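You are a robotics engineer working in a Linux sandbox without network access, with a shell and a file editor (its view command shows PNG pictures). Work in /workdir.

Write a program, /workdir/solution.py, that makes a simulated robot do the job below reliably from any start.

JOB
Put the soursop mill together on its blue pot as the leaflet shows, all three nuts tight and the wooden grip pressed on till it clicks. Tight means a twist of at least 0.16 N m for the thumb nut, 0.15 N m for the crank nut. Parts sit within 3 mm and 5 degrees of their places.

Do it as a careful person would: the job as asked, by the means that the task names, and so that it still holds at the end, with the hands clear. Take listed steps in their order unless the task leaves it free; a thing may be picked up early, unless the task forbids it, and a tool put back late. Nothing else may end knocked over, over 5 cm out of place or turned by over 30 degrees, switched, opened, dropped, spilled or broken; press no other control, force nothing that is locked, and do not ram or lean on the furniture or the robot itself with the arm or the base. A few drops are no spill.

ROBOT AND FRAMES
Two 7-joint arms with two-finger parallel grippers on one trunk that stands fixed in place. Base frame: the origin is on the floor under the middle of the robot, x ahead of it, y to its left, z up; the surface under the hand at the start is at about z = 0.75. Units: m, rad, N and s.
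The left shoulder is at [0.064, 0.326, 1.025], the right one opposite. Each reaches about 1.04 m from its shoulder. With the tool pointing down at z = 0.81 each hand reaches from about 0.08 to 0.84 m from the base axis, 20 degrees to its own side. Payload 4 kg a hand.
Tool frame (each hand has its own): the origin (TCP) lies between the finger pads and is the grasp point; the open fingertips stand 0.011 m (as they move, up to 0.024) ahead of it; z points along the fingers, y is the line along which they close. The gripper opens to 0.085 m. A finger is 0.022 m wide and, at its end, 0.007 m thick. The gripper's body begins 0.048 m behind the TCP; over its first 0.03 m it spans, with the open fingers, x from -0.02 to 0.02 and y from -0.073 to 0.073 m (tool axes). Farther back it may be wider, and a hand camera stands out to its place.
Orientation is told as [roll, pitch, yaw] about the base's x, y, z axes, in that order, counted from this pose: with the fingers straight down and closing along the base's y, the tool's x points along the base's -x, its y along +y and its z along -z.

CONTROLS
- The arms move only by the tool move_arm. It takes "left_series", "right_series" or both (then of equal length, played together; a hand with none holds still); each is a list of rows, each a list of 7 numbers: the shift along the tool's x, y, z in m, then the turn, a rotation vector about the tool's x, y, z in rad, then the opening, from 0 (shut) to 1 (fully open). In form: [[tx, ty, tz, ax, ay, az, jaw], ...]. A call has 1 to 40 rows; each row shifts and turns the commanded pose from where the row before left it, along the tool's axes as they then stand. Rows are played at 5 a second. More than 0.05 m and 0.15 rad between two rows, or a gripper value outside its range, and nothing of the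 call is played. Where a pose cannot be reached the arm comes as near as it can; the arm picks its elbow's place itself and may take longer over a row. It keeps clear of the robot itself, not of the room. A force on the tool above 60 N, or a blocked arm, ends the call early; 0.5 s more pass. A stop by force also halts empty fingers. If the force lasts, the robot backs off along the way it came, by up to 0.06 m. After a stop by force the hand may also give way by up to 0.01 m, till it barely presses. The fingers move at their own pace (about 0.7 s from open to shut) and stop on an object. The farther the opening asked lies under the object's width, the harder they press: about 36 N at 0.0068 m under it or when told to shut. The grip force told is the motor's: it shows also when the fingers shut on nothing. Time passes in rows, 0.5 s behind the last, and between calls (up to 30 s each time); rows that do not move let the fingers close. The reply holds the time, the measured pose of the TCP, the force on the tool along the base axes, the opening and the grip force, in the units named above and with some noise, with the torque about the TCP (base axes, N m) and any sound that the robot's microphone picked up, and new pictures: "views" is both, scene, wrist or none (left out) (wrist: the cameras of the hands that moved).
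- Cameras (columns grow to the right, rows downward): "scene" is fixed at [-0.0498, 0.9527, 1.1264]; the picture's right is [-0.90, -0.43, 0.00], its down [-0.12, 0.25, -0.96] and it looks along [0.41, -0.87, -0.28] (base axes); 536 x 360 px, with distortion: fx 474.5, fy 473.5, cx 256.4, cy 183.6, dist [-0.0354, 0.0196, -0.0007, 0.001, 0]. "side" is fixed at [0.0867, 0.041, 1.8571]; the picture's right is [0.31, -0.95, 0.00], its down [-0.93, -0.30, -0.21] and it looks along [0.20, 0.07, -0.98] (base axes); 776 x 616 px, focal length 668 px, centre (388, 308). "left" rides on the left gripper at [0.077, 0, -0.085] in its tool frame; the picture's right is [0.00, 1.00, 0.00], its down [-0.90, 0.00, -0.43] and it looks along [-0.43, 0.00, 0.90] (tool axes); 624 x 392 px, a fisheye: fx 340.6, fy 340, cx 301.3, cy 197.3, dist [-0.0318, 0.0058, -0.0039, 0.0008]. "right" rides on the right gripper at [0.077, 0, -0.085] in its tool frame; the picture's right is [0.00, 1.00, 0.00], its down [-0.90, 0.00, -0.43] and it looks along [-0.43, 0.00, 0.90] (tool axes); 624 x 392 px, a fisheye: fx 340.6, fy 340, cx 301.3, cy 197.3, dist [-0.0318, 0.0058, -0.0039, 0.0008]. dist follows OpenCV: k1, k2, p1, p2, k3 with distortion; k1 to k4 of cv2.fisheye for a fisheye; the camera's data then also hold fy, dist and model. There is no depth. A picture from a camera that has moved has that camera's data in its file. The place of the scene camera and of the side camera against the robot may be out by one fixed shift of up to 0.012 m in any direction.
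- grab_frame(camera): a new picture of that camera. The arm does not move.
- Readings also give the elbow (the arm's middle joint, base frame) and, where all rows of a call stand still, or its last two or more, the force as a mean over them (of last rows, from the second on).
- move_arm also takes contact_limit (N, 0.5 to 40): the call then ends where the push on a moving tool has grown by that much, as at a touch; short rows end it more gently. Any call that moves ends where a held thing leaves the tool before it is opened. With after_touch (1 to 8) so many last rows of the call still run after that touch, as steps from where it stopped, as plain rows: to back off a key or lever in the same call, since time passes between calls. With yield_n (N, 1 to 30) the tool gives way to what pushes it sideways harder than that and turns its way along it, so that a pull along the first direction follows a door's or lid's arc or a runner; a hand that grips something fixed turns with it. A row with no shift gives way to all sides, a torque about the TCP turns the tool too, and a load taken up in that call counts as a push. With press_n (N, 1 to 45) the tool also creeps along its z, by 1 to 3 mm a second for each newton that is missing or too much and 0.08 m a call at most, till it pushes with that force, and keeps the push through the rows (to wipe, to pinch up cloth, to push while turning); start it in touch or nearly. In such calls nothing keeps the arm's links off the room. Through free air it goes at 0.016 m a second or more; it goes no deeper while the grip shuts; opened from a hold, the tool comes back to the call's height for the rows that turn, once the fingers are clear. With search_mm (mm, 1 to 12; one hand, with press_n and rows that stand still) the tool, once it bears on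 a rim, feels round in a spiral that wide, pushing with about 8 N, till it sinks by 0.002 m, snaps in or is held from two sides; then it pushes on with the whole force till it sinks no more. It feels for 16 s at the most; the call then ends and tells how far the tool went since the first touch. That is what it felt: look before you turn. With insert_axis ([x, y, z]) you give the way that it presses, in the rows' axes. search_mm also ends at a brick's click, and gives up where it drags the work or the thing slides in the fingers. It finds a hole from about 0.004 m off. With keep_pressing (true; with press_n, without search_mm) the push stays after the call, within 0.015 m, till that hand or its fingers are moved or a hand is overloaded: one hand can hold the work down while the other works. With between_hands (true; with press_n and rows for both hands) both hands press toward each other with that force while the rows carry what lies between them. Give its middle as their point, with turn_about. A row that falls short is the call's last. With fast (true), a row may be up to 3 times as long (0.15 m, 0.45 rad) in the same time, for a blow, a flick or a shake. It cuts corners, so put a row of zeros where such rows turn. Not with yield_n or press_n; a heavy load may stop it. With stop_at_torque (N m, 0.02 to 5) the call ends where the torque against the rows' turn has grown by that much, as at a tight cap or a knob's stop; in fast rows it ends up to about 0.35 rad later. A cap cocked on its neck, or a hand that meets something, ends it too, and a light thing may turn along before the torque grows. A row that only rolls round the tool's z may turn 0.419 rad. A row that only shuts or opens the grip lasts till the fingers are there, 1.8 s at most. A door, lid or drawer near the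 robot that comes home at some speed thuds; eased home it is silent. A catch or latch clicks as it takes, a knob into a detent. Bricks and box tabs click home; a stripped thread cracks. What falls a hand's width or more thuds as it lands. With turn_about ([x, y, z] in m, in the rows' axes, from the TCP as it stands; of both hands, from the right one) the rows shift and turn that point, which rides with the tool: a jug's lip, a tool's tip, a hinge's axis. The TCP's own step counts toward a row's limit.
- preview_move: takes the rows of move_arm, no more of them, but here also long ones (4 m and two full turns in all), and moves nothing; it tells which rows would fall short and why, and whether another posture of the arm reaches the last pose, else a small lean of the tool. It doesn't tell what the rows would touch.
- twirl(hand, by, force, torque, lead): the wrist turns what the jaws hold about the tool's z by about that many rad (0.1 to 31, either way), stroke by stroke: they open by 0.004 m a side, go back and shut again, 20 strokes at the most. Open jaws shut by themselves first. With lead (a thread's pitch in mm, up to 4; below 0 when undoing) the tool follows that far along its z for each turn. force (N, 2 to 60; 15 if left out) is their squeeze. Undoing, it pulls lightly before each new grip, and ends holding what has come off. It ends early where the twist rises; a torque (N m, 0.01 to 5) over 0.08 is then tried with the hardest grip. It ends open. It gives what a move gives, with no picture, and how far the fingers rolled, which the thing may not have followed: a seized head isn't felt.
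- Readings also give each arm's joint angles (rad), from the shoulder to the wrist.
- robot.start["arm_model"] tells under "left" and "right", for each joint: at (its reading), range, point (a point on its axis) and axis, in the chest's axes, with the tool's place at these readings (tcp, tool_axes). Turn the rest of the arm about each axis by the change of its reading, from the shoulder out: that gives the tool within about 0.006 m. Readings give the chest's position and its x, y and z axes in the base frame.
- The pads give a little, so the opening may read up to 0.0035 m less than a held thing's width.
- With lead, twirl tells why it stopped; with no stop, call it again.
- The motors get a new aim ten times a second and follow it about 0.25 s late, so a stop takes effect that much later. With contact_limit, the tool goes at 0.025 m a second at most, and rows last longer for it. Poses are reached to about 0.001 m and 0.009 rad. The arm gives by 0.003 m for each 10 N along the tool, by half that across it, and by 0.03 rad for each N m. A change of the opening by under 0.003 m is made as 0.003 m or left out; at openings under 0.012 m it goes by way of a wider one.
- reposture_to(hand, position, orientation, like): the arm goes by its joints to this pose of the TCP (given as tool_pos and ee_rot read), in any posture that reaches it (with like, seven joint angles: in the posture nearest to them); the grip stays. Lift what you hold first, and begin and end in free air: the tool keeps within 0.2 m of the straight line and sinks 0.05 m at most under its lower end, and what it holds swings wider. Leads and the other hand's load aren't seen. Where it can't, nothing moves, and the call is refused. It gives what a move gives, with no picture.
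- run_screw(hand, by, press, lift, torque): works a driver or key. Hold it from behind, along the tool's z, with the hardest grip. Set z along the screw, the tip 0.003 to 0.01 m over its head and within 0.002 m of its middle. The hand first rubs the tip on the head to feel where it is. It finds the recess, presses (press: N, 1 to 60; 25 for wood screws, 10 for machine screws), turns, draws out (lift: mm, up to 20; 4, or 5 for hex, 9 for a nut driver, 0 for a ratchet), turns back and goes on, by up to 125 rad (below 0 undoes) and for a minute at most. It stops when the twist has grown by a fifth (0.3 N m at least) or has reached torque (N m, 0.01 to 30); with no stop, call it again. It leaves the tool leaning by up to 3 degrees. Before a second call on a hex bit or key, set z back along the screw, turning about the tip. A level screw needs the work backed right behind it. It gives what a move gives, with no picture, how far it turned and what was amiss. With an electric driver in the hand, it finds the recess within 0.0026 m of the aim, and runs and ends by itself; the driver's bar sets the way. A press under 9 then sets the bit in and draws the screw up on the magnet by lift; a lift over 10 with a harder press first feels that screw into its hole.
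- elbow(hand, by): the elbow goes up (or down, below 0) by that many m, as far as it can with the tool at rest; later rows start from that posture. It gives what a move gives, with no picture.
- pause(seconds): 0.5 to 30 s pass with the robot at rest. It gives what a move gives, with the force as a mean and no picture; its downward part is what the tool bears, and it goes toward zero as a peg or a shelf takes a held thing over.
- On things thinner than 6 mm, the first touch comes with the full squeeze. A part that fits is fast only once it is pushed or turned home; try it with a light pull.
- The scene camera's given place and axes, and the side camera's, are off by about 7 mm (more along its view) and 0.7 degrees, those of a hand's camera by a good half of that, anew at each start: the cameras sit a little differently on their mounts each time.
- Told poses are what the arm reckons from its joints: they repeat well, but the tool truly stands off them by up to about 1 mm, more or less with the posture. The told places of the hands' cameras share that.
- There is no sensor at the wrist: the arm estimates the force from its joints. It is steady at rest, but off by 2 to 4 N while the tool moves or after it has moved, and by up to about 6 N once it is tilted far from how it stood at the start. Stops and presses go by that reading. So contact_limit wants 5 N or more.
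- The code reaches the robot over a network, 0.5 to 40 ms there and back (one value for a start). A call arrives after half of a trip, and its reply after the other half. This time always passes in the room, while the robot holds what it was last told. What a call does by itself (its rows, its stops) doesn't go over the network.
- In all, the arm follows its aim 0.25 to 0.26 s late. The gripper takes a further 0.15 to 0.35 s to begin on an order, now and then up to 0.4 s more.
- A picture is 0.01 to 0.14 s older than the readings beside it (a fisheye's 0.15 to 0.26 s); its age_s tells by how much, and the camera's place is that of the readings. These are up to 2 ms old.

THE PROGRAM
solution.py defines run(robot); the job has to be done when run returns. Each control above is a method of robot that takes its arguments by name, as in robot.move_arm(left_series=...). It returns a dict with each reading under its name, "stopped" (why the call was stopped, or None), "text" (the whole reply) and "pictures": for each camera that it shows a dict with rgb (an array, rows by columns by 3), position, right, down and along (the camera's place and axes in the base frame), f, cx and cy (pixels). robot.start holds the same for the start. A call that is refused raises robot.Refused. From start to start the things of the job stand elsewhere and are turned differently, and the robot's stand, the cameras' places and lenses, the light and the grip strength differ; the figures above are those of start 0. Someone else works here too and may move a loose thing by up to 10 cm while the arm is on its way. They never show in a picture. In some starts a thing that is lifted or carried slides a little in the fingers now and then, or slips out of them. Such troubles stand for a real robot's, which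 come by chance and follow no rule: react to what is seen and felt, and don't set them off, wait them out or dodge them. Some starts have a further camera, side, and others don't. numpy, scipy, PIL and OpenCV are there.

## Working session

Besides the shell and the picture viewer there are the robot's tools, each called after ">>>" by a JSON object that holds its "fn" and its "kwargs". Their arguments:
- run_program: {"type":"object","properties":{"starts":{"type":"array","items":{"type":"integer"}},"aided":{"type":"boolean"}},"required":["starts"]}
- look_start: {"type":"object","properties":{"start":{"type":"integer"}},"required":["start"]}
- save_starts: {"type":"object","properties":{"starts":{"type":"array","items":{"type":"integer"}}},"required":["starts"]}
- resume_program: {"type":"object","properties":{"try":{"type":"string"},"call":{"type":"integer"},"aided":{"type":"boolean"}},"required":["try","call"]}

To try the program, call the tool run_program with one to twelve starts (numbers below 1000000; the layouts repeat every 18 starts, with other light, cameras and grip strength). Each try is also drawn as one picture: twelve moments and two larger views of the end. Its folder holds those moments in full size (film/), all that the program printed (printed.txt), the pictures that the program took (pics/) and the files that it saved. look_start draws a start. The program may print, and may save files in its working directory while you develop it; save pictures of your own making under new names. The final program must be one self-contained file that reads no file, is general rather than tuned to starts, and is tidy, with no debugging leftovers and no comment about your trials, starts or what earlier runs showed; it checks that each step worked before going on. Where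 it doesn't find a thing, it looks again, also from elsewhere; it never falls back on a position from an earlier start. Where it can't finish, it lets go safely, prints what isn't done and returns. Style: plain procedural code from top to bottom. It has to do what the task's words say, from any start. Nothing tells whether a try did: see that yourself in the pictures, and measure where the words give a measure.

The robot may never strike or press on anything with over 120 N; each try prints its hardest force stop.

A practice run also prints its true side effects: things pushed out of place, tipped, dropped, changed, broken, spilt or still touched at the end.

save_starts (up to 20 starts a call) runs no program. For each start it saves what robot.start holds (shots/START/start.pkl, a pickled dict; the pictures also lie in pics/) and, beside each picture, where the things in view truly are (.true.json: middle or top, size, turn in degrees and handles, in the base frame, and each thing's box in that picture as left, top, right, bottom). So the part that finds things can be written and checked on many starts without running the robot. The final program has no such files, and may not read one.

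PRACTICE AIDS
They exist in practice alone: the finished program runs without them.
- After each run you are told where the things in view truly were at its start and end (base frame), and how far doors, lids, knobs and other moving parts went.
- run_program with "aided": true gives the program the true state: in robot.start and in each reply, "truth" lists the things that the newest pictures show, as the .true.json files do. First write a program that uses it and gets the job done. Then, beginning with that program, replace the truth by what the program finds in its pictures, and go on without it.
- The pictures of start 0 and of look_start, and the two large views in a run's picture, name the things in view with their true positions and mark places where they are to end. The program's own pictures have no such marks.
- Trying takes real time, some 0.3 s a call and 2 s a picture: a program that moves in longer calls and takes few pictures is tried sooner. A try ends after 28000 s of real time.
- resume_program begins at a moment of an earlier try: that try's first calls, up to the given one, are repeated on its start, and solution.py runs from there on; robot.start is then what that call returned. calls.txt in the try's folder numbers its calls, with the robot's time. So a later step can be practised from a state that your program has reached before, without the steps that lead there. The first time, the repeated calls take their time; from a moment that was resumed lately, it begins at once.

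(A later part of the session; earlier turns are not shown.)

```bash
cd /workdir && cat src/h_find.py src/i_grasp.py
```

```text
# ---------------------------------------------------------------- how a part lies

WAYS = {  # degrees: the tilts at which a part rests on a flat top, others at which it may be found, and its spins
    "left board": ([0], [], range(-40, 41, 4)), "right board": ([0], [], range(-40, 41, 4)),
    "leaflet": ([0], [], range(-30, 31, 3)), "hopper": ([0], [], range(0, 180, 6)),
    "sieve": ([0], [10, 20], [0]), "rotor": ([0], [15, 30, 45, 105], range(0, 180, 15)),
    "spring": ([0, 90], [], [0]), "bush": ([0, 90], [15, 30, 45, 65], [0]), "bar": ([0], [], range(0, 180, 5)),
    "first thumb nut": ([0, 180], [25, 45, 65, 90, 135], [0]), "second thumb nut": ([0, 180], [25, 45, 65, 90, 135], [0]),
    "crank": ([0, 90], [18, 36, 165], range(0, 360, 12)), "crank nut": ([0], [25, 45, 65, 90, 140, 170], [0, 30]),
    "grip": ([0, 85], [68, 102], [0]),
}


def lying_poses(name, lean):
    """Poses in which the part may lie on the plane z = 0 at this tilt, with its middle over the origin."""
    part, poses = PARTS[name], []
    for way in np.linspace(0, 2 * np.pi, max(1, round(24 * np.sin(lean))), endpoint=False):
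        for spin in np.radians(WAYS[name][2]):
            T = pose(turn=heading(way) * lean) @ pose(turn=UP * spin)
            height = apply(T, part.cloud)[:, 2]
            if name != "crank" or np.ptp(height) < 0.045:
                poses.append(shifted(T, -apply(T, part.middle) * [1, 1, 0] - UP * min(0, height.min())))
    return poses


def edge_field(view, blur):
    """For each pixel, the doubled direction of the edges near it, as a vector that is short where there are none."""
    gx, gy = (cv2.Sobel(view.smooth, cv2.CV_32F, *order, scale=1 / 8) for order in ((1, 0), (0, 1)))
    power = (gx ** 2 + gy ** 2).sum(2) + (0.05 * (view.smooth.mean(2) + 40)) ** 2
    field = np.dstack([(gx ** 2 - gy ** 2).sum(2), 2 * (gx * gy).sum(2)]) * (view.usable / power)[..., None]
    field = cv2.GaussianBlur(field, (0, 0), blur)
    return field / (np.linalg.norm(field, axis=2, keepdims=True) + 0.5 / blur + 0.1)


def best_shifted(part, poses, views, step, reach, heights, keep):
    """The few of the poses that suit the views best, each shifted to where it suits them best."""
    side = np.arange(-round(reach / step), round(reach / step) + 1) * step
    shifts = np.stack(np.meshgrid(side, side, heights), -1).reshape(-1, 3)
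    middle = apply(poses[0], part.middle)
    fields = [edge_field(view, max(0.8, 0.8 * step * view.focal[0] / np.linalg.norm(middle - view.pose[:3, 3])))
              for view in views]
    moves = [project(view, middle + shifts) - project(view, middle) for view in views]
    found = []
    for T in poses:
        scores = []
        for view, field, move in zip(views, fields, moves):
            index, weights = contour(part, T, view, 48)
            pixels, n = pixels_and_normals(view, apply(T, part.points[index]), part.tangents[index] @ T[:3, :3].T)
            wanted = np.c_[n[:, 0] ** 2 - n[:, 1] ** 2, 2 * n[:, 0] * n[:, 1]] * (weights / (weights.sum() + 0.1))[:, None]
            scores.append(sample(field, pixels + move[:, None]).reshape(len(move), -1) @ wanted.ravel())
        scores = np.sqrt(np.maximum(scores, 0) + 0.05).sum(0)
        found.append((scores.max(), shifted(T, shifts[scores.argmax()])))
    return [T for _, T in sorted(found, key=lambda x: -x[0])[:keep]]


def misfit(name, T):
    """How far the part at T would float over all that could bear it, or be sunk in the table or a board."""
    points = apply(T, PARTS[name].cloud)
    height = (points[:, 2] - floor_under(points, -0.003)).min()
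    if name in BOARDS or height < 0.003:
        return -height * (name not in BOARDS)
    return min(height, cKDTree(points).query(obstacles(name), distance_upper_bound=0.02)[0].min())


def merit(name, T, views):
    """How well the pose suits every one of the views, and what the part lies on."""
    scores = [match(name, T, [view]) for view in views]
    return (match(name, T, views) + np.mean(np.sqrt(scores)) ** 2) / 2 - 15 * max(0, misfit(name, T) - 0.003)


def scan(name, views, point, reach):
    """(merit, pose) of the part's likeliest pose with its middle near the point."""
    part, (resting, leaning, _) = PARTS[name], WAYS[name]
    step = float(np.clip(part.radius / 12, 0.0015, 0.008))
    spread = max(1.5, 1.2 * step * max(view.focal[0] / np.linalg.norm(point - view.pose[:3, 3]) for view in views))
    levels = [0.0] if name in (*BOARDS, "leaflet") else [0.0, BOARD - TABLE, RAILS - TABLE]

    def fitted(poses, tipping, bonus=0.0):
        poses = [fit(name, T, views, [0.01, 0.01, 0.0003 + tipping / 30, tipping, tipping, 0.3], np.geomspace(spread, 1, 7)) for T in poses]
        return max(((merit(name, T, views) + bonus, T) for T in poses), key=lambda x: x[0])

    found = []
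    for lean in resting + leaning:
        poses = [shifted(T, [point[0], point[1], TABLE]) for T in lying_poses(name, np.radians(lean))]
        if lean in leaning:
            found.append(fitted(best_shifted(part, poses, views, step, reach, np.arange(0, 0.013, 0.004), 3), 0.3))
        for level in levels * (lean in resting):
            found.append(fitted(best_shifted(part, poses, views, step, reach, [level], 2), 0.002, 0.05))
    best = max(found, key=lambda x: x[0])
    if leaning:
        middle, tips = apply(best[1], part.middle), np.radians(np.arange(-18, 19, 6))
        poses = [turned(best[1], best[1][:3, :3] @ [a, b, 0], middle) for a in tips for b in tips]
        found.append(fitted(best_shifted(part, poses, views, step / 2, 2.5 * step, step * np.arange(-2.5, 2.6, 0.5), 4), 0.3))
    return max(found, key=lambda x: x[0])


def painted_out(views, *kept):
    """The views without the pixels that show known things, save those named."""
    copies = []
    for view in views:
        covered = np.zeros_like(view.usable)
        for name, T in S.places.items():
            if name not in kept + BOARDS:
                part = PARTS[name]
                front = ((apply(inv(T), view.pose[:3, 3]) - part.triangles[:, 0]) * part.normals).sum(1) > 0
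                for triangle in np.round(project(view, apply(T, part.triangles[front]))).astype(np.int32):
                    cv2.fillConvexPoly(covered, triangle, 1)
        copies.append(SimpleNamespace(**{**vars(view), "usable": view.usable * (1 - cv2.dilate(covered, np.ones((5, 5))))}))
    return copies


# ---------------------------------------------------------------- where the parts are

CELL = 0.002
GRID = np.stack(np.meshgrid(np.arange(0.2, 0.92, CELL), np.arange(-0.8, 0.7, CELL), indexing="ij"), -1)


def cells_at(z):
    return np.dstack([GRID, np.full(GRID.shape[:2], z)])


def ramp(value, low, high):
    return np.clip((value - low) / (high - low), 0, 1)


def tones(rgb):
    """Logarithms of red over green, of green over blue, and of brightness."""
    r, g, b = np.log(rgb + 8).transpose(2, 0, 1)
    return np.dstack([r - g, g - b, np.maximum(np.maximum(r, g), b)])


def likeness(view, look_of):
    """For each pixel, how much it has this look (0 to 1). Colours are judged against the table's wood."""
    tone = tones(view.smooth)
    pixels = project(view, cells_at(TABLE)[65:300:4, 150:690:4])
    table = sample(tone, pixels[in_sight(view, pixels)])
    warm = table[(table[:, 0] > 0.12) & (table[:, 0] < 0.45)]
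    red, yellow, light = (tone - (np.median(warm, axis=0) if len(warm) > 20 else [0.24, 0.32, 5.0])).transpose(2, 0, 1)
    grey = ramp(-red, 0.04, 0.14) * ramp(-yellow, 0.0, 0.12)
    if look_of == "busy":
        slope = sum(cv2.Sobel(tone, cv2.CV_32F, *order, scale=1 / 8) ** 2 for order in ((1, 0), (0, 1)))
        return ramp(np.sqrt(slope.sum(2)), 0.015, 0.06)
    return {"pale": grey * ramp(light, -0.3, -0.05) * ramp(red, -0.5, -0.35),
            "dark": grey * ramp(-light, 0.2, 0.6),
            "steel": grey * ramp(cv2.medianBlur(np.uint8(light * 80 + 150), 31) / 80 - 150 / 80 - light, 0.05, 0.4),
            "navy": ramp(-yellow, 0.2, 0.4) * ramp(-light, 0.1, 0.5),
            "blue": ramp(-yellow, 0.45, 0.6) * ramp(-red, 0.35, 0.5),
            "red": ramp(red, 0.4, 0.7),
            "brown": ramp(red - 0.3 * yellow, 0.04, 0.12) * ramp(-red, -0.45, -0.3),
            "brass": ramp(yellow - 1.5 * red, 0.12, 0.35) * ramp(yellow, -0.15, 0.05)}[look_of]


def seen_from_above(views, images, z):
    """The mean of the images, redrawn on the level plane at height z, and how well each cell of it is seen."""
    total, weight = 0, 0
    for view, image in zip(views, images):
        pixels, rays = project(view, cells_at(z)), cells_at(z) - view.pose[:3, 3]
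        good = in_sight(view, pixels) * ramp(-unit(rays)[..., 2], 0.5, 0.85)
        total, weight = total + sample(image, pixels) * good, weight + good
    return (total / (weight + 1e-6)).astype(np.float32), np.minimum(weight * 3, 1).astype(np.float32)


SIGNS = {  # a thing's look, the height at which that shows, and the radii between which it lies and beyond which it ends
    "pot": ("navy", 0.818, 0.073, 0.081), "hopper": ("busy", 0.8235, 0.075, 0.085), "sieve": ("busy", 0.761, 0, 0.046),
    "left board": ("pale", BOARD, 0, 0.14), "right board": ("pale", BOARD, 0, 0.14),
    "rotor": ("red", 0.768, 0, 0.045), "bar": ("blue", 0.772, 0, 0.1), "crank nut": ("dark", 0.769, 0, 0.013),
    "grip": ("brown", 0.771, 0, 0.016), "first thumb nut": ("brass", 0.769, 0, 0.012), "bush": ("brass", 0.763, 0, 0.011),
    "second thumb nut": ("brass", 0.769, 0, 0.012), "spring": ("steel", 0.767, 0, 0.009), "crank": ("busy", 0.767, 0, 0.034),
}


def likely_spots(name, views, where):
    """Points, the likeliest first, at which the views show something with the thing's look."""
    look_of, z, inner, outer = SIGNS[name]
    value, seen = seen_from_above(views, [likeness(view, look_of) for view in views], z)
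    side = np.arange(-round(outer / CELL) - 6, round(outer / CELL) + 7) * CELL
    radius = np.hypot(*np.meshgrid(side, side))
    inside, around = (radius >= inner) & (radius <= outer), (radius > inner - 0.012) & (radius < outer + 0.012)
    means = [cv2.filter2D(value * seen, -1, kernel / kernel.sum(), borderType=0)
             / (0.2 + 0.8 * cv2.filter2D(seen, -1, kernel / kernel.sum(), borderType=0)) for kernel in (inside, around & ~inside)]
    score = cv2.GaussianBlur(means[0] - 0.7 * means[1], (0, 0), 1) * where
    peaks = (score == ndimage.maximum_filter(score, int(max(outer, 0.02) / CELL) | 1)) & (score > max(0.02, 0.3 * score.max()))
    return [(score[i, j], cells_at(z)[i, j]) for i, j in sorted(np.argwhere(peaks), key=lambda ij: -score[tuple(ij)])]


# ---------------------------------------------------------------- taking and letting go

def grasps(width, z, depths, x=0.0, spins=range(0, 360, 15), leans=(0, 15, 30, 45, 60), radius=0.0, slant=0.0, cost=0.0):
    """Ways to close the fingers on a point of a part (mm, degrees), with the tips a depth beyond it."""
    found = []
    for spin in np.radians(spins):
        point = pose([x * MM, 0, z * MM], UP * spin) @ pose([0, radius * MM, 0], [-np.radians(slant), 0, 0]) @ DOWN
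        for lean in np.radians(sorted({*leans, *-np.array(leans)})):
            for depth in depths:
                G = point @ pose(turn=(0, lean, 0)) @ pose(UP * (depth * MM - reach_of_tips(width * MM)))
                found.append(SimpleNamespace(pose=G, width=width * MM, lean=abs(lean),
                                             cost=cost + 2 * abs(lean) + 0.1 * (depths[0] - depth)))
    return found


GRASPS = {
    "hopper": grasps(3.5, 55, [10], leans=[0], radius=74.5, slant=26.8),
    "sieve": grasps(16, 12, [6.5, 3], leans=[0, 15]),
    "rotor": grasps(10, 70, [12], leans=[0, 15, 30, 45]),
    "spring": grasps(16.8, 11, [4, 1.5, -0.5]),
    "bush": grasps(22.4, 4.5, [3, 1.5, -1]),
    "bar": grasps(23.7, 3, [2.5], spins=[0, 180], leans=[0, 15]),
    "first thumb nut": grasps(25, 10.7, [5.5, 3.5, 1]),
    "crank": grasps(19.6, 6, [4.5, 2, 0], x=10, spins=[0, 180], leans=[0, 15, 30]),
    "crank nut": grasps(26.5, 9, [5, 3, 1], spins=range(0, 360, 30)),
    "grip": grasps(26.8, 30, [8, 5]),
}
GRASPS["second thumb nut"] = GRASPS["first thumb nut"]


def backed(T, by):
    return T @ pose(-UP * by)


def opening_for(name, T, grasp, points):
    """The widest opening, up to 10 mm a side, at which the fingers fit round the part at T, or None."""
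    goal = T @ grasp.pose
    if goal[2, 2] > -0.45 or clearance(goal, grasp.width, np.zeros((1, 3))) < 1.0 * MM:
        return None
    own = apply(T, PARTS[name].cloud)
    for room in (0.02, 0.013, 0.008):
        width = min(grasp.width + room, OPEN)
        if all(clearance(backed(goal, by), width, points) > 1.0 * MM
               and distance_to_hand(backed(goal, by), width, np.r_[own, points]) > 2 * MM for by in (0, 0.02, 0.04, 0.07)):
            if distance_to_hand(goal, grasp.width, points) > 2 * MM:
                return width
    return None


def best_goal(hand, name, grasp, width, goals, rise):
    """Of the (cost, pose) goals for a held part, the one that the hand reaches best; None if there is none."""
    points, best = obstacles(name), None
    for cost, goal in sorted(goals, key=lambda g: g[0] + 0.3 * abs(wrap(azimuth((g[1] @ inv(grasp))[:3, 0])))):
        T = goal @ inv(grasp)
        if best and best[0] < cost + 0.3 * abs(wrap(azimuth(T[:3, 0]))) + 0.3:
            break
        if min(clearance(shifted(T, UP * up), width + 0.008, points) for up in (0, 0.02, 0.05)) < 1.5 * MM:
            continue
        high = posture(hand, shifted(T, UP * rise))
        if high and follow(hand, high[1], T) is not None:
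            cost += 0.3 * abs(wrap(azimuth(T[:3, 0]))) + high[0]
            if best is None or cost < best[0]:
                best = (cost, goal)


def plan_pick(hand, name, goals, rise, most_lean):
    """(grasp, opening) by which the hand can take the part and also bring it to one of the goals, or None."""
    T, points, best = S.places[name], obstacles(name), None

    def cost_of(grasp):
        goal = T @ grasp.pose
        return grasp.cost + 0.5 * (np.pi - tilt(goal)) + 0.15 * abs(wrap(azimuth(goal[:3, 0])))

    for grasp in sorted(GRASPS[name], key=cost_of):
        if best and best[0] <= cost_of(grasp) + 0.1:
            break
        opening = grasp.lean <= most_lean and opening_for(name, T, grasp, points)
        high = opening and posture(hand, backed(T @ grasp.pose, 0.06))
        if not high or follow(hand, high[1], T @ grasp.pose) is None:
            continue
        cost = cost_of(grasp) + 0.5 * high[0] + 40 * (grasp.width + 0.02 - opening)
        if (best is None or cost < best[0]) and best_goal(hand, name, inv(grasp.pose), grasp.width, goals, rise) is not None:
            best = (cost, grasp, opening)
    return best and best[1:]


def inspect(hand, view):
    """Measure how the held part sits in the fingers; returns how well it matches."""
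    name, grasp = S.held[hand]
    own = SimpleNamespace(**{**vars(view), "pose": inv(view.tool) @ view.pose})
    grasp = fit(name, grasp, [own], [0.001, 0.0003, 0.0005, 0.01, 0.03, 0.01])
    return match(name, grasp, [own])


def take(hand, name, grasp, opening):
    """Close the fingers on the part and lift it."""
    set_opening(hand, opening)
    goal = S.places[name] @ grasp.pose
    back = next((by for by in (0.04, 0.055, 0.07) if way_is_clear(hand, [backed(goal, by)])), 0.085)
    travel(hand, backed(goal, back))
    view = look(hand)
    S.places[name] = fit(name, S.places[name], [view], [0.001, 0.001, 0.0002, 0.003, 0.003, 0.01])
    goal = S.places[name] @ grasp.pose
    glide(hand, backed(goal, 0.02))
    if move(hand, goal, 0.004, contact_limit=8):
        move(hand, backed(goal, back))
        raise Trouble(f"the fingers met something at the {name}")
    width = set_opening(hand, 0)
    if abs(width - grasp.width) > 3 * MM:
        set_opening(hand, opening)
        move(hand, backed(goal, back))
        raise Trouble(f"the fingers missed the {name}")
    held = inv(tool(hand)) @ S.places.pop(name)
    S.held[hand] = (name, shifted(held, [0, inv(grasp.pose)[1, 3] - held[1, 3], 0]))
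    move(hand, shifted(goal, UP * 0.01), 0.005)
    glide(hand, shifted(goal, UP * 0.05), 0.02)
    inspect(hand, look(hand))


def lower(hand, goal, step=0.0015, limit=6):
    """Bring the held part down until it bears; returns how far above the goal that is."""
    grasp = S.held[hand][1]
    move(hand, shifted(goal, -UP * 0.002) @ inv(grasp), step, contact_limit=limit)
    return (tool(hand) @ grasp)[2, 3] - goal[2, 3]


def let_go(hand, back=0.05):
    name, grasp = S.held[hand]
    S.places[name], S.held[hand] = tool(hand) @ grasp, None
    set_opening(hand, reading(hand, "grip_width") + 0.01)
    move(hand, backed(S.aim[hand], 0.01), 0.005)
    glide(hand, backed(S.aim[hand], back - 0.01), 0.02)
```

```bash
cd /workdir && for f in build.py mk.sh tmp/dev.py tmp/base.py tmp/x1.py tmp/x2.py tmp/x3.py tmp/data.py tmp/c2.py tmp/s2.py tmp/o1.py; do echo "### $f"; cat $f; done
```

```text
### build.py
import glob,sys
def text(): return ''.join(open(f).read() for f in sorted(glob.glob('/workdir/src/*.py'))).rstrip()+'\n'
if __name__=='__main__':
    open('/workdir/mill.py','w').write(text())
    if len(sys.argv)>1: open('/workdir/solution.py','w').write(text()+(open(sys.argv[1]).read() if sys.argv[1]!='final' else ''))
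### mk.sh
cd /workdir && cat tmp/dev.py "$@" > tmp/extra.py && python3 build.py tmp/extra.py && python3 -c "import solution"
### tmp/dev.py

# ---- development harness
import pickle,os,sys,time,json
np.set_printoptions(precision=2,suppress=True,linewidth=200)
D=SimpleNamespace(calls=0,fits=[],log=None,t0=time.time())
def log(*a):
    if D.log is None: D.log=open('log.txt','a')
    print(f'[{D.calls}]',*a,file=D.log,flush=True)
class Proxy:
    def __init__(s,r): s.r=r; s.Refused=r.Refused; s.start=r.start
    def __getattr__(s,k):
        def f(**kw):
            try: rep=getattr(s.r,k)(**kw)
            except s.Refused as e: log('REFUSED',k,e); raise
            D.calls+=1; D.last=rep
            t=rep.get('text','')
            extra=[l for l in t.split('\n') if l.strip() and not l.startswith(('clock','left_','right_','chest','picture','truth','left joints','right joints','stopped in row'))]
            if k!='grab_frame' and (rep.get('stopped') or extra): log(k,{a:b for a,b in kw.items() if 'series' not in a and a not in('views','like')},'|',(rep.get('stopped') or '')[:110],'|',' / '.join(extra)[:400])
            return rep
        return f
def show(T): return f'{T[:3,3]*1000} tilt {np.degrees(tilt(T)):.1f}@{np.degrees(azimuth(T[:3,2])):.0f} yaw {np.degrees(azimuth(T[:3,0])):.1f}'
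_look=look
def look(hand):
    v=_look(hand); v.id=(os.getcwd(),D.calls,hand); v.width=float(reading(hand,'grip_width'))
    with open('views.pkl','ab') as f: pickle.dump(dict(id=v.id,width=v.width,reading=tool(hand),aim=S.aim[hand],held=S.held[hand],mount=S.mount[hand],places=dict(S.places),truth=D.last.get('truth'),**{k:getattr(v,k) for k in('tool','focal','centre','dist')},rgb=v.rgb.astype(np.uint8)),f)
    return v
_fit=fit
def fit(name,start,views,slack,*a,**k):
    T=_fit(name,start,views,slack,*a,**k)
    if not getattr(D,'quiet',0):
        sc=k.get('screens',())
        log('fit',name,[v.id[1] for v in views],show(T),'d',(T[:3,3]-start[:3,3])*1000,'m',np.array([match(name,T,[v],sc) for v in views]))
        with open('fits.pkl','ab') as f: pickle.dump((D.calls,name,T,[(v.id,v.pose) for v in views]),f)
    return T
def checkpoint(tag):
    pickle.dump((D.calls,{k:v for k,v in vars(S).items() if k!='robot'}),open(f'cp_{tag}.pkl','wb')); log('CHECKPOINT',tag,f'clock {S.now["clock"]} real {time.time()-D.t0:.0f}')
def restore(robot,path):
    D.calls,st=pickle.load(open('/workdir/runs/'+path,'rb')); vars(S).update(st); S.robot=robot; S.samples={h:0 for h in HANDS}; D.t0=time.time()
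    S.now.update({k:v for k,v in robot.start.items() if k.startswith(('left_','right_','clock'))})
def seed_truth(robot):
    N={'enamel catch pot':'pot','mill hopper':'hopper','sieve disc':'sieve','red paddle rotor':'rotor','coil spring':'spring','brass bush':'bush','bridge bar':'bar','crank arm':'crank','crank nut':'crank nut','wooden crank grip':'grip'}
    nuts=['first thumb nut','second thumb nut']
    for t in robot.start['truth']:
        n=N.get(t['name']) or (t['name']=='thumb nut' and nuts.pop(0))
        if n:
            T=pose((0,0,0),UP*np.radians(t['yaw']))
            if t['tilt']: T=T@pose(turn=(0,np.radians(t['tilt']),0))
            S.places[n]=shifted(T,np.array(t['centre'])-apply(T,PARTS[n].middle))
### tmp/base.py
HOME={'left':down_at([0.35,0.5,1.06]),'right':down_at([0.35,-0.36,1.06])}
FLAT=[0.01,0.01,0.0003,0.002,0.002,0.3]
def close_up(hand,name,slack=FLAT,dist=None):
    T=S.places[name]; c=apply(T,PARTS[name].middle); dist=dist or 0.14+0.9*PARTS[name].radius
    V=[look_at(hand,c,np.radians(y),distance=dist) for y in (120,240)]
    S.places[name]=fit(name,T,[v for v in V if v],slack,(8,6,5,4,3,2,1.5,1,1)); return V
def spins(T,n=24): return [(0,T@pose(turn=UP*a)) for a in np.arange(n)*2*np.pi/n]
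def fetch(hand,name,goals,rise,lean=0):
    set_opening(hand,OPEN); close_up(hand,name)
    t=time.time(); g=plan_pick(hand,name,goals,rise,lean); log('plan',name,g and (show(S.places[name]@g[0].pose),g[1]),time.time()-t)
    take(hand,name,*g); log('width',reading(hand,'grip_width'),'force',reading(hand,'wrist_force'),'torque',reading(hand,'torque'))
    return best_goal(hand,name,S.held[hand][1],reading(hand,'grip_width'),goals,rise)
def screens(*out):
    return [(PARTS[n],S.places[n]) for n in S.mounted if n not in out]+[(PARTS[h[0]],tool(k)@h[1]) for k,h in S.held.items() if h]
def hover(hand,goal,up,turns=(1.2,0)):
    V=[]
    for a in turns:
        T=shifted(goal,UP*up)@inv(S.held[hand][1])
        T=turned(T,UP*a*(-1 if wrap(azimuth(T[:3,0]))>0 else 1),goal[:3,3])
        travel(hand,T); v=look(hand); inspect(hand,v); V.append(v)
        n,G=S.held[hand]; hull=cv2.convexHull(np.round(project(v,apply(v.tool@G,PARTS[n].cloud))).astype(np.int32))
        if n not in('hopper','rotor'): cv2.fillConvexPoly(v.usable,hull,0)
    return V
def mscreens(*out): return [(PARTS[n],S.places[n]) for n in S.mounted if n not in out]
def at(T,p): return pose(p,T[:3,:3])
def put(hand,name,entry,goal,step=0.0015,release=True):
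    G=S.held[hand][1]; glide(hand,entry@inv(G)); log('entry err',(tool(hand)@G)[:3,3]*1000-entry[:3,3]*1000)
    r=lower(hand,goal,step); log('LOWER',name,'short',round(r*1000,2),'at',show(tool(hand)@G),'F',reading(hand,'wrist_force'))
    if release: let_go(hand); S.mounted.append(name)
    return r
### tmp/x1.py
HOME={'left':down_at([0.35,0.5,1.06]),'right':down_at([0.35,-0.36,1.06])}
FLAT=[0.01,0.01,0.0003,0.002,0.002,0.3]
def close_up(hand,name,slack=FLAT,dist=None):
    T=S.places[name]; c=apply(T,PARTS[name].middle); dist=dist or 0.14+0.9*PARTS[name].radius
    V=[look_at(hand,c,np.radians(y),distance=dist) for y in (120,240)]
    S.places[name]=fit(name,T,[v for v in V if v],slack,(8,6,5,4,3,2,1.5,1,1)); return V
def spins(T,n=24): return [(0,T@pose(turn=UP*a)) for a in np.arange(n)*2*np.pi/n]
def fetch(hand,name,goals,rise,lean=0):
    set_opening(hand,OPEN); close_up(hand,name)
    t=time.time(); g=plan_pick(hand,name,goals,rise,lean); log('plan',name,g and (show(S.places[name]@g[0].pose),g[1]),time.time()-t)
    take(hand,name,*g); log('width',reading(hand,'grip_width'),'force',reading(hand,'wrist_force'),'torque',reading(hand,'torque'))
    return best_goal(hand,name,S.held[hand][1],reading(hand,'grip_width'),goals,rise)
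def screens(*out):
    return [(PARTS[n],S.places[n]) for n in S.mounted if n not in out]+[(PARTS[h[0]],tool(k)@h[1]) for k,h in S.held.items() if h]
def hover(hand,goal,up,turns=(1.2,0)):
    V=[]
    for a in turns:
        T=shifted(goal,UP*up)@inv(S.held[hand][1])
        T=turned(T,UP*a*(-1 if wrap(azimuth(T[:3,0]))>0 else 1),goal[:3,3])
        travel(hand,T); v=look(hand); inspect(hand,v); V.append(v)
        n,G=S.held[hand]; hull=cv2.convexHull(np.round(project(v,apply(v.tool@G,PARTS[n].cloud))).astype(np.int32))
        if n not in('hopper','rotor'): cv2.fillConvexPoly(v.usable,hull,0)
    return V
def mscreens(*out): return [(PARTS[n],S.places[n]) for n in S.mounted if n not in out]
def at(T,p): return pose(p,T[:3,:3])
def put(hand,name,entry,goal,step=0.0015,release=True):
    G=S.held[hand][1]; glide(hand,shifted(entry,UP*0.004)@inv(G)); settle(hand,entry@inv(G)); log('entry err',(tool(hand)@G)[:3,3]*1000-entry[:3,3]*1000)
    r=lower(hand,goal,step); log('LOWER',name,'short',round(r*1000,2),'at',show(tool(hand)@G),'F',reading(hand,'wrist_force'))
    if release: let_go(hand); S.mounted.append(name)
    return r
def run(robot):
    robot=Proxy(robot); begin(robot); seed_truth(robot); S.mounted=[]
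    for h in HANDS: travel(h,HOME[h])
    for h in HANDS[::-1]:
        log('cal',calibrate(h),show(S.places['pot']),S.mount[h][:3,3]*1000,turn_of(S.mount[h])*1000)
        travel(h,HOME[h])
    checkpoint('cal'); h='left'
    pot=S.places['pot']; yaw=azimuth(pot[:3,3]-[0.064,0.326,0])+np.pi/2
    goal=fetch(h,'hopper',spins(pose(pot[:3,3]+UP*0.05,UP*yaw),2),0.06)
    hover(h,goal,0.06,(0,))
    put(h,'hopper',shifted(goal,UP*0.012),goal)
    set_opening(h,OPEN); V=close_up(h,'hopper',[.003,.003,.001,.005,.005,.03])
    H=S.places['hopper']=fit('ears',S.places['hopper'],V,[.0005,.0005,.0005,.002,.002,.03],screens=mscreens())
    checkpoint('hopper')
    goal=fetch(h,'sieve',spins(H@pose(UP*0.003)),0.08)
    V=hover(h,goal,0.085); H=S.places['hopper']=fit('hopper',H,V,[.003,.003,.0005,.002,.002,.001])
    goal=at(goal,apply(H,UP*0.003)); put(h,'sieve',shifted(goal,UP*0.015),goal)
    V=[look(h),look_at(h,apply(goal,UP*0.015),np.radians(90))]; S.places['sieve']=fit('sieve',S.places['sieve'],V,[.002,.002,.002,.02,.02,.001],screens=mscreens('sieve'))
    travel(h,HOME[h]); checkpoint('sieve'); h='right'
    goal=fetch(h,'rotor',spins(pose(S.places['sieve'][:3,3]+UP*0.004,UP*(azimuth(H[:3,0]))),2),0.08)
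    V=hover(h,goal,0.08); Sv=S.places['sieve']=fit('sieve',S.places['sieve'],V,[.002,.002,.0005,.002,.002,.001],screens=mscreens('sieve'))
    goal=at(goal,apply(Sv,UP*0.004)); put(h,'rotor',shifted(goal,UP*0.016),goal)
    V=[look(h),look_at(h,apply(goal,UP*0.06),np.radians(120))]; S.places['rotor']=fit('rotor',S.places['rotor'],V,[.002,.002,.002,.02,.02,.1],screens=mscreens('rotor'))
    checkpoint('rotor')
    for name,z in (('spring',0.0245),('bush',0.046)):
        R=S.places['rotor']
        goal=fetch(h,name,spins(pose(apply(R,UP*z))),0.125-z)
        V=hover(h,goal,0.125-z); R=S.places['rotor']=fit('shaft',R,V,[.001,.001,.0005,.015,.015,.01],screens=mscreens('rotor'),about=(0,0,.015))
        goal=at(goal,apply(R,UP*z)); put(h,name,at(goal,apply(R,UP*0.104)),goal,0.002)
        V=[look(h)]; fit(name,S.places[name],V,[.0005,.0005,.005,.002,.002,.001],screens=mscreens(name))
        checkpoint(name)
    goal=fetch(h,'bar',spins(H@pose(UP*0.0652),2),0.07)
    V=hover(h,goal,0.07,(1.5,0)); R=S.places['rotor']=fit('shaft',R,V,[.001,.001,.0005,.015,.015,.01],screens=mscreens('rotor'),about=(0,0,.015))
    H0=H; H=S.places['hopper']=fit('ears',H,V,[.002,.002,.0005,.002,.002,.03],screens=mscreens()); goal=H@inv(H0)@goal
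    put(h,'bar',at(goal,apply(R,UP*0.104)),goal)
    V=[look(h),look_at(h,apply(goal,UP*0.0),np.radians(150),distance=0.2)]; fit('bar',S.places['bar'],V,[.002,.002,.005,.02,.02,.02],screens=mscreens('bar'))
    travel(h,HOME[h]); checkpoint('bar')
### tmp/x2.py
def tw(h,**k):
    t=time.time(); c=S.now['clock']; r=note(S.robot.twirl(hand=h,**k)); lose_aim(h); S.opening[h]=float(reading(h,'grip_width'))
    log('TWIRL',k,show(tool(h)),'w',reading(h,'grip_width')*1000,'F',reading(h,'wrist_force'),'T',reading(h,'torque'),'q',reading(h,'joint angles'),'robot s',round(r['clock']-c),'real',round(time.time()-t))
    return r
def tr(h):
    v=look(h); log([(t['name'],t['centre'],t['yaw'],t['tilt']) for t in D.last['truth'] if t['name'] in('mill hopper','crank nut','crank arm','red paddle rotor','wooden crank grip') and t['centre'][2]>0.78]); return v
def run(robot):
    robot=Proxy(robot); restore(robot,'010_start13/cp_nut1.pkl'); h='left'
    n,G=S.held[h]; S.held[h]=None; S.places[n]=pose([.447,.214,.872]); S.mounted.append(n)
    glide(h,shifted(S.aim[h],UP*0.06)); travel(h,HOME[h]); h='right'
    for n in S.mounted+['pot']: S.places[n]=turned(S.places[n],UP*np.radians(-2),[.447,.214,0])
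    R=S.places['rotor']
    goal=fetch(h,'crank',[(0,pose(apply(R,UP*.0797),UP*azimuth(R[:3,0])))],0.05)
    V=hover(h,goal,0.05,(1.5,0)); R=S.places['rotor']=fit('rotor',R,V,[.002,.002,.0005,.015,.015,.1],screens=mscreens('rotor'))
    goal=pose(apply(R,UP*.0797),UP*azimuth(R[:3,0]))
    put(h,'crank',at(goal,apply(R,UP*0.104)),goal)
    V=[tr(h)]; C=S.places['crank']=fit('crank',S.places['crank'],V,[.001,.001,.001,.02,.02,.05])
    checkpoint('crank')
    name='crank nut'; seat=pose(apply(C,UP*0.012))
    goal=fetch(h,name,spins(seat),0.035)
    V=hover(h,goal,0.035); C=S.places['crank']=fit('crank',C,V,[.001,.001,.001,.02,.02,.05])
    R=S.places['rotor']=fit('shaft',R,V,[.001,.001,.0005,.015,.015,.01],screens=mscreens('rotor'),about=(0,0,.015))
    log(apply(C,UP*.012)*1000,apply(R,UP*.0917)*1000)
    goal=at(goal,apply(R,UP*.0917)); put(h,name,shifted(goal,UP*0.013),goal,0.001,False); checkpoint('cnut_on')
    tw(h,by=0.6,lead=1.0); V=[tr(h)]; C=S.places['crank']=fit('crank',C,V,[.0003,.0003,.0003,.005,.005,.5],(10,10,8,6,4,3,2,1),about=(0,0,0))
    o='left'; set_opening(o,0.03); best=None
    for g in grasps(8,24,[4],x=55.5,leans=[65]):
        T=C@g.pose; out=-(T[:2,2]@C[:2,0])/np.linalg.norm(T[:2,2])
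        if out<0.7 or T[2,0]>0: continue
        p=posture(o,backed(T,0.06)); log('block',show(T),round(out,2),p,clearance(T,0.03,obstacles('crank')))
        if p and follow(o,p[1],T) is not None and (best is None or p[0]-3*out<best[0]): best=(p[0]-3*out,T)
    T=best[1]; travel(o,backed(T,0.09)); v=look(o); glide(o,backed(T,0.02)); log(move(o,T,0.004,contact_limit=8)); log('w',set_opening(o,0)); rest(); v=look(o); checkpoint('blocked')
    for k in range(5):
        r=tw(h,by=31,lead=1.0); log('other',reading(o,'wrist_force'),show(tool(o))); tr(h)
        if r['stopped']: break
    checkpoint('cnut_down')
    r=tw(h,by=0.5,lead=1.0,torque=0.3); tr(h); checkpoint('cnut_tight')
### tmp/x3.py
HOME={'left':down_at([0.35,0.5,1.06]),'right':down_at([0.35,-0.36,1.06])}
def run(robot):
    robot=Proxy(robot); begin(robot); seed_truth(robot)
    T=robot.start['truth']; pickle.dump(T,open('truth0.pkl','wb'))
    for t in T:
        if 'leaflet' in t['name']: S.places['leaflet']=pose([*t['centre'][:2],TABLE],UP*np.radians(t['yaw']+90))
    for h in HANDS: travel(h,HOME[h])
    for h,sg in (('right',-1),('left',1)):
        for x,y in ((0.36,0.36),(0.58,0.36),(0.58,0.18),(0.56,0.0),(0.36,0.12)):
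            try: travel(h,aimed_at(np.array([x,0.05+sg*y,TABLE]),np.pi,0.15,0.39)); look(h); log('survey',h)
            except Trouble as e: log('TROUBLE',e)
        log('cal',h,calibrate(h),show(S.places['pot']),S.mount[h][:3,3]*1000,turn_of(S.mount[h])*1000)
        for t in T:
            if t['name'] in('enamel catch pot',) or 'soursop' in t['name']: continue
            if (t['name'] in('mill hopper','sieve disc','thumb nut'))!=(h=='left'): continue
            c=np.array(t['centre']); r=np.linalg.norm(t['size'])/2
            for y in (125,235):
                try: v=look_at(h,c,np.radians(y),distance=0.15+0.8*r); log('close',t['name'],v is not None)
                except Trouble as e: log('TROUBLE',e)
        travel(h,HOME[h])
    checkpoint('end')
### tmp/data.py
import sys; sys.path.insert(0,'/workdir/tmp')
from fits import *
RUNS={int(r.split('start')[1]):r for r in glob.glob('/workdir/runs/01[345]_start*')}
NAMES={'enamel catch pot':'pot','mill hopper':'hopper','sieve disc':'sieve','red paddle rotor':'rotor','coil spring':'spring','brass bush':'bush','bridge bar':'bar','crank arm':'crank','crank nut':'crank nut','wooden crank grip':'grip','thumb nut':'thumb nut','soursop mill leaflet':'leaflet','soursop mill parts board':'board'}
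def load(s,calibrated=True):
    run=RUNS[s]; st=pickle.load(open(run+'/cp_end.pkl','rb'))[1]; recs=stream(run+'/views.pkl')
    out=SimpleNamespace(state=st,survey={'left':[],'right':[]},cal={'left':[],'right':[]},close=[],truth=pickle.load(open(run+'/truth0.pkl','rb')))
    lines=[l for l in open(run+'/log.txt')]
    surv={int(l[1:l.index(']')]) for l in lines if '] survey' in l}
    close={int(l[1:l.index(']')]):l.split('close ')[1].rsplit(' ',1)[0] for l in lines if '] close' in l and 'True' in l}
    for r in recs:
        h=r['id'][2]; r['mount']=st['mount'][h] if calibrated else np.eye(4); v=view_of(r); v.n=r['id'][1]
        if v.n in surv: out.survey[h].append(v)
        elif v.n in close: v.of=NAMES[close[v.n]]; out.close.append(v)
        else: out.cal[h].append(v)
    return out
def bgr(v,s=1,g=1): return cv2.resize(np.clip(255*(v.rgb/255)**g,0,255).astype(np.uint8)[::-1,::-1,::-1],None,fx=s,fy=s,interpolation=cv2.INTER_AREA if s<1 else cv2.INTER_CUBIC)
### tmp/c2.py
from s2 import *
ORDER=['pot','left board','right board','hopper','sieve','rotor','bar','crank nut','grip','bush','first thumb nut','crank','spring']
for s in map(int,sys.argv[1:]):
    d=load(s); base_places(d); full=dict(S.places); gt=pickle.load(open(f'gt{s}.pkl','rb')); S.places={}; V=d.survey['left']+d.survey['right']; o=f'{s}'
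    nuts=['first thumb nut','second thumb nut']; C={}
    for t in d.truth:
        n=NAMES.get(t['name']); n=nuts.pop(0) if n=='thumb nut' else ('left board' if t['centre'][1]>0 else 'right board') if n=='board' else n; C[n]=np.array(t['centre'])
        if n in gt: full[n]=gt[n][1] if gt[n][0]>0.3 else pose(C[n]-PARTS[n].middle)
        elif n not in full and n in PARTS: full[n]=pose(C[n]-PARTS[n].middle)
    front=min(C[b][0] for b in BOARDS)-0.2
    where=(GRID[...,0]>front)&(GRID[...,0]<0.78)&(GRID[...,1]>C['right board'][1]-0.26)&(GRID[...,1]<C['left board'][1]+0.24)
    for n in ORDER:
        sp=likely_spots(n,painted_out(V),where); e=[np.linalg.norm(p[:2]-C[n][:2]) for _,p in sp]
        k=int(np.argmin(e)) if e else -1; other=max([x[0] for i,x in enumerate(sp) if i!=k]+[0])
        o+=f'|{n[:3]} {k} {e[k]*1000:2.0f} {sp[k][0]:.2f}/{other:.2f}'.replace('0.','.') if sp else f'|{n[:3]} NONE'
        S.places[n]=full[n]
        if n=='right board': S.places['stands']=full['stands']; S.places.update({k:v for k,v in full.items() if k=='leaflet'})
        if n=='first thumb nut': S.places['second thumb nut']=full['second thumb nut']
    print(o,flush=True)
### tmp/s2.py
from data import *
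import time
def desc(T): return f'tilt {np.degrees(tilt(T)):.0f}@{np.degrees(azimuth(T[:3,2])):.0f} yaw {np.degrees(azimuth(T[:3,0])):.0f}'
def base_places(d):
    S.places={}
    for t in d.truth:
        n=NAMES.get(t['name']); T=pose([*t['centre'][:2],TABLE],UP*np.radians(t['yaw']+90))
        if n=='board':
            S.places['left board' if t['centre'][1]>0 else 'right board']=T
            if t['centre'][1]<0: S.places['stands']=T
        if n in('leaflet','pot'): S.places[n]=T
if __name__=='__main__':
  for s in map(int,sys.argv[1:]):
    d=load(s); base_places(d); nuts=['first thumb nut','second thumb nut']; out={}
    for t in d.truth:
        n=NAMES.get(t['name']); c=np.array(t['centre']); V=[v for v in d.close if v.of==n and np.linalg.norm(project(v,c)-v.centre)<25]
        if n=='thumb nut': n=nuts.pop(0)
        if not V: continue
        t0=time.time(); m,T=scan(n,painted_out(V,n),c+[0.003,-0.002,0],0.008); e=(apply(T,PARTS[n].middle)-c)*1000; out[n]=(m,T)
        bad=abs(np.degrees(tilt(T))-t['tilt'])>4 or np.abs(e).max()>2.5
        if bad or m<0.4: print(s,n,len(V),f'm {m:.2f}',desc(T),'true',t['tilt'],t['yaw'],'d',e.round(1),'low %.1f'%(misfit(n,T)*1000),f'{time.time()-t0:.1f}s','BAD' if bad else '',flush=True)
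    pickle.dump(out,open(f'gt{s}.pkl','wb'))
### tmp/o1.py
from data import *
def ortho(v,z=0.765,step=0.002,x=(0.15,0.85),y=(-0.75,0.72)):
    X,Y=np.meshgrid(np.arange(*x,step),np.arange(*y,step),indexing='ij'); P=np.stack([X,Y,X*0+z],-1)
    px=project(v,P); d=P-v.pose[:3,3]; w=in_sight(v,px)*(np.abs(d[...,2])/np.linalg.norm(d,axis=-1))**1/np.linalg.norm(d,axis=-1)
    return sample(v.rgb,px),w
ims=[]
for s in map(int,sys.argv[1:]):
    d=load(s); O=[ortho(v) for h in HANDS for v in d.survey[h]]; W=np.array([o[1] for o in O]); I=np.array([o[0] for o in O])
    im=np.take_along_axis(I,W.argmax(0)[None,...,None],0)[0].astype(np.uint8)[::-1,::-1,::-1].copy(); cv2.putText(im,str(s),(3,14),0,0.5,(0,255,255),1); ims.append(im)
sheet(ims,2)
```

```bash
cd /workdir/tmp && cat fits.py v.py geo.py truth.py && OMP_NUM_THREADS=1 python3 o1.py 18 19 24 28 29 33 && ls ../runs/002_start0/pics
```

```text
# contact sheet of fits: run dir, cols, selectors (call numbers or name)
import sys,pickle; sys.path.insert(0,'/workdir'); sys.path.insert(0,'/workdir/tmp')
from geo import *
def stream(f):
    out=[]
    with open(f,'rb') as h:
        while True:
            try: out.append(pickle.load(h))
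            except EOFError: return out
_V={}
def views_of(run):
    if run not in _V: _V[run]={r['id'][1]:r for r in stream(run+'/views.pkl')}
    return _V[run]
def view_of(r,P=None):
    rgb=r['rgb'].astype(np.float32)
    v=SimpleNamespace(hand=r['id'][2],id=r['id'],tool=r['reading'],pose=r['reading']@CAMERA@r['mount'],rgb=rgb,smooth=cv2.GaussianBlur(rgb,(0,0),0.6),focal=r['focal'],centre=r['centre'],dist=r['dist'],usable=np.ones(rgb.shape[:2],np.uint8),response=None,rec=r)
    mask_fingers(v,r['width'])
    if P is not None: v.pose=P
    return v
if __name__=='__main__':
    run=glob.glob('/workdir/runs/'+sys.argv[1]+'*')[0]; cols=int(sys.argv[2]); sel=sys.argv[3:]; ims=[]; size=1500//cols
    for c,name,T,vs in stream(run+'/fits.pkl'):
        if sel and not any(s==str(c) or s==name or ('-' in s and int(s.split('-')[0])<=c<=int(s.split('-')[1])) for s in sel): continue
        for id,P in vs:
            v=view_of(views_of(id[0] if os.path.exists(id[0]) else run)[id[1]],P); v.rgb=v.rgb*(0.75+0.25*v.usable[...,None])
            im=overlay(v,[(PARTS[name],T)],size=size); cv2.putText(im,f'{c} {name} v{id[1]}',(3,14),0,0.45,(0,255,255),1); ims.append(im)
    sheet(ims,cols)
# raw crop of a stored view: run id[:cx:cy:half] ...
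import sys; sys.path.insert(0,'/workdir/tmp')
from fits import *
run=glob.glob('/workdir/runs/'+sys.argv[1]+'*')[0]; cols=int(sys.argv[2]); R=views_of(run); o=[]; size=1500//cols
for a in sys.argv[3:]:
    a=list(map(int,a.split(':'))); im=R[a[0]]['rgb'][:,:,::-1]
    if len(a)>1:
        cx,cy,h=a[1:]; im=cv2.copyMakeBorder(im,200,200,200,200,0)[200+cy-h:200+cy+h,200+cx-h:200+cx+h]; im=cv2.resize(im[::-1,::-1],(size,size),interpolation=cv2.INTER_CUBIC)
    else: im=cv2.resize(im[::-1,::-1],(size,size*392//624),interpolation=cv2.INTER_CUBIC)
    cv2.putText(im,str(a[0]),(3,14),0,0.5,(0,255,255),1); o.append(im)
sheet(o,cols)
# dev: joint fit of geometry parameters, pose and mount
import sys,pickle; sys.path.insert(0,'/workdir')
from mill import *
np.set_printoptions(precision=3,suppress=True,linewidth=200)
def overlay(view,items,half=None,size=500,centre=None):
    pts=[]
    for part,T in items:
        i,w=contour(part,T,view,600); pts.append(project(view,apply(T,part.points[i])))
    allp=np.vstack(pts); c=(allp.min(0)+allp.max(0))/2 if centre is None else centre
    half=half or np.ptp(allp,axis=0).max()*0.6+4
    s=size/(2*half); A=np.array([[-s,0,size/2+s*c[0]],[0,-s,size/2+s*c[1]]])
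    im=cv2.warpAffine(np.clip(255*(view.rgb/255)**0.8,0,255).astype(np.uint8)[:,:,::-1].copy(),A,(size,size),flags=cv2.INTER_CUBIC)
    for k,p in enumerate(pts):
        for q in p@A[:,:2].T+A[:,2]: cv2.circle(im,(int(q[0]*16),int(q[1]*16)),12,[(0,255,0),(255,0,255),(255,255,0)][k%3],-1,cv2.LINE_AA,4)
    return im
def sheet(ims,cols,out='/workdir/tmp/m.png'):
    ims=list(ims)
    while len(ims)%cols: ims.append(ims[0]*0)
    cv2.imwrite(out,np.vstack([np.hstack(ims[i:i+cols]) for i in range(0,len(ims),cols)]))
def tri_uv(part,i): pass
def geofit(make,g,T,views,free=(),mounts=None,prior=(.01,.01,.01,.2,.2,.2),spreads=(4,3,2,1.5,1,1,.8,.8),perview=0,fitmount=False,verbose=True):
    g=dict(g); T=T.copy(); free=list(free); nv=len(views); D=[np.eye(4) for v in views]; M=np.eye(4); T0=T.copy(); acc=np.zeros((nv,6))
    base=[v.pose.copy() for v in views]
    for sp in spreads:
        part=make(**g); dparts=[]
        for k in free:
            for e in (1e-3,-1e-3,1e-4):
                dp=make(**{**g,k:g[k]+e})
                if len(dp.points)==len(part.points): break
            dparts.append((dp.points-part.points)/e)
        n=12+len(free)+6*nv; H=np.zeros((n,n)); b=np.zeros(n); c=apply(T,part.middle); rs=[]
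        for vi,v in enumerate(views):
            v.pose=base[vi]@M@D[vi]
            i,w=contour(part,T,v,500); P=apply(T,part.points[i])
            o,w,J=edge_equations(v,P,part.tangents[i]@T[:3,:3].T,w,sp,c)
            A=np.zeros((len(o),n)); A[:,:6]=J
            Rc=v.pose[:3,:3]; Jc=-np.c_[J[:,:3]@Rc,np.cross(P-v.pose[:3,3],J[:,:3])@Rc]
            if fitmount: A[:,6:12]=Jc
            for k,dp in enumerate(dparts): A[:,12+k]=(J[:,:3]*(dp[i]@T[:3,:3].T)).sum(1)
            s=12+len(free)+6*vi
            if perview: A[:,s:s+6]=Jc
            w=w*400; H+=A.T@(A*w[:,None]); b+=A.T@(w*o); rs.append((np.sqrt((w*o*o).sum()/w.sum()),w.sum()/400))
        pv=np.array([1e-3]*3+[1.5e-3]*3)*max(perview,1e-3)
        pr=np.r_[1/np.array(prior)**2,[1e4]*3+[1e3]*3,[1.]*len(free),np.tile(1/pv**2,nv)]
        b[12+len(free):]-=(acc/pv**2).ravel()
        d=np.linalg.solve(H+np.diag(pr),b)
        T=shifted(turned(T,d[3:6],c),d[:3]); M=M@pose(d[6:9],d[9:12])
        for k,name in enumerate(free): g[name]+=d[12+k]
        acc+=d[12+len(free):].reshape(nv,6); D=[pose(a[:3],a[3:]) for a in acc]
    for vi,v in enumerate(views): v.pose=base[vi]@M@D[vi]
    if verbose:
        print('pos',T[:3,3]*1000,'tilt',np.degrees(tilt(T)).round(2),'yaw',np.degrees(azimuth(T[:3,0])).round(2),{k:round(float(g[k]),2) for k in free})
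        print(' rms/score',np.array(rs).T.round(2).tolist())
        if fitmount: print(' mount',M[:3,3]*1000,np.degrees(turn_of(M)))
    return g,T,M,acc
import json,glob,os
def loadpic(f):
    p=json.load(open(f[:-4]+'.json')); p['rgb']=cv2.imread(f)[:,:,::-1].copy(); return p
MOUNT_TOLD=pose([0.077,0,-0.085],Rotation.from_matrix(np.array([[0,1,0],[-0.9033,0,-0.429],[-0.429,0,0.9033]]).T).as_matrix())
def mask_open(v):
    v.usable[:]=1; v.usable[238:,:205]=0; v.usable[238:,410:]=0; v.usable[375:]=0; return v
import json,glob,sys
def truth(s):
    T={}
    for f in sorted(glob.glob(f'/workdir/shots/{s}/pics/*.true.json')):
        for t in json.load(open(f))['things']:
            T[(t['name'],tuple(t['centre']))]=t
    return list(T.values())
if __name__=='__main__':
    rows={}
    for s in range(18):
        for t in truth(s):
            rows.setdefault(t['name'],[]).append((s,t))
    for n,l in rows.items():
        print(n)
        for s,t in l:
            print('  ',s,t['centre'],t['size'],'yaw',t['yaw'],'tilt',t['tilt'],t['foot_top_z'],{k:v for k,v in t.items() if k not in('name','centre','size','yaw','tilt','foot_top_z','box')} or '')
000_left.json
000_left.png
000_right.json
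000_right.png
000_scene.json
000_scene.png
000_side.json
000_side.png
003_left.json
003_left.png
007_left.json
007_left.png
010_left.json
010_left.png
014_left.json
014_left.png
017_left.json
017_left.png
021_left.json
021_left.png
026_right.json
026_right.png
029_right.json
029_right.png
033_right.json
033_right.png
036_right.json
036_right.png
039_right.json
039_right.png
043_right.json
043_right.png
```

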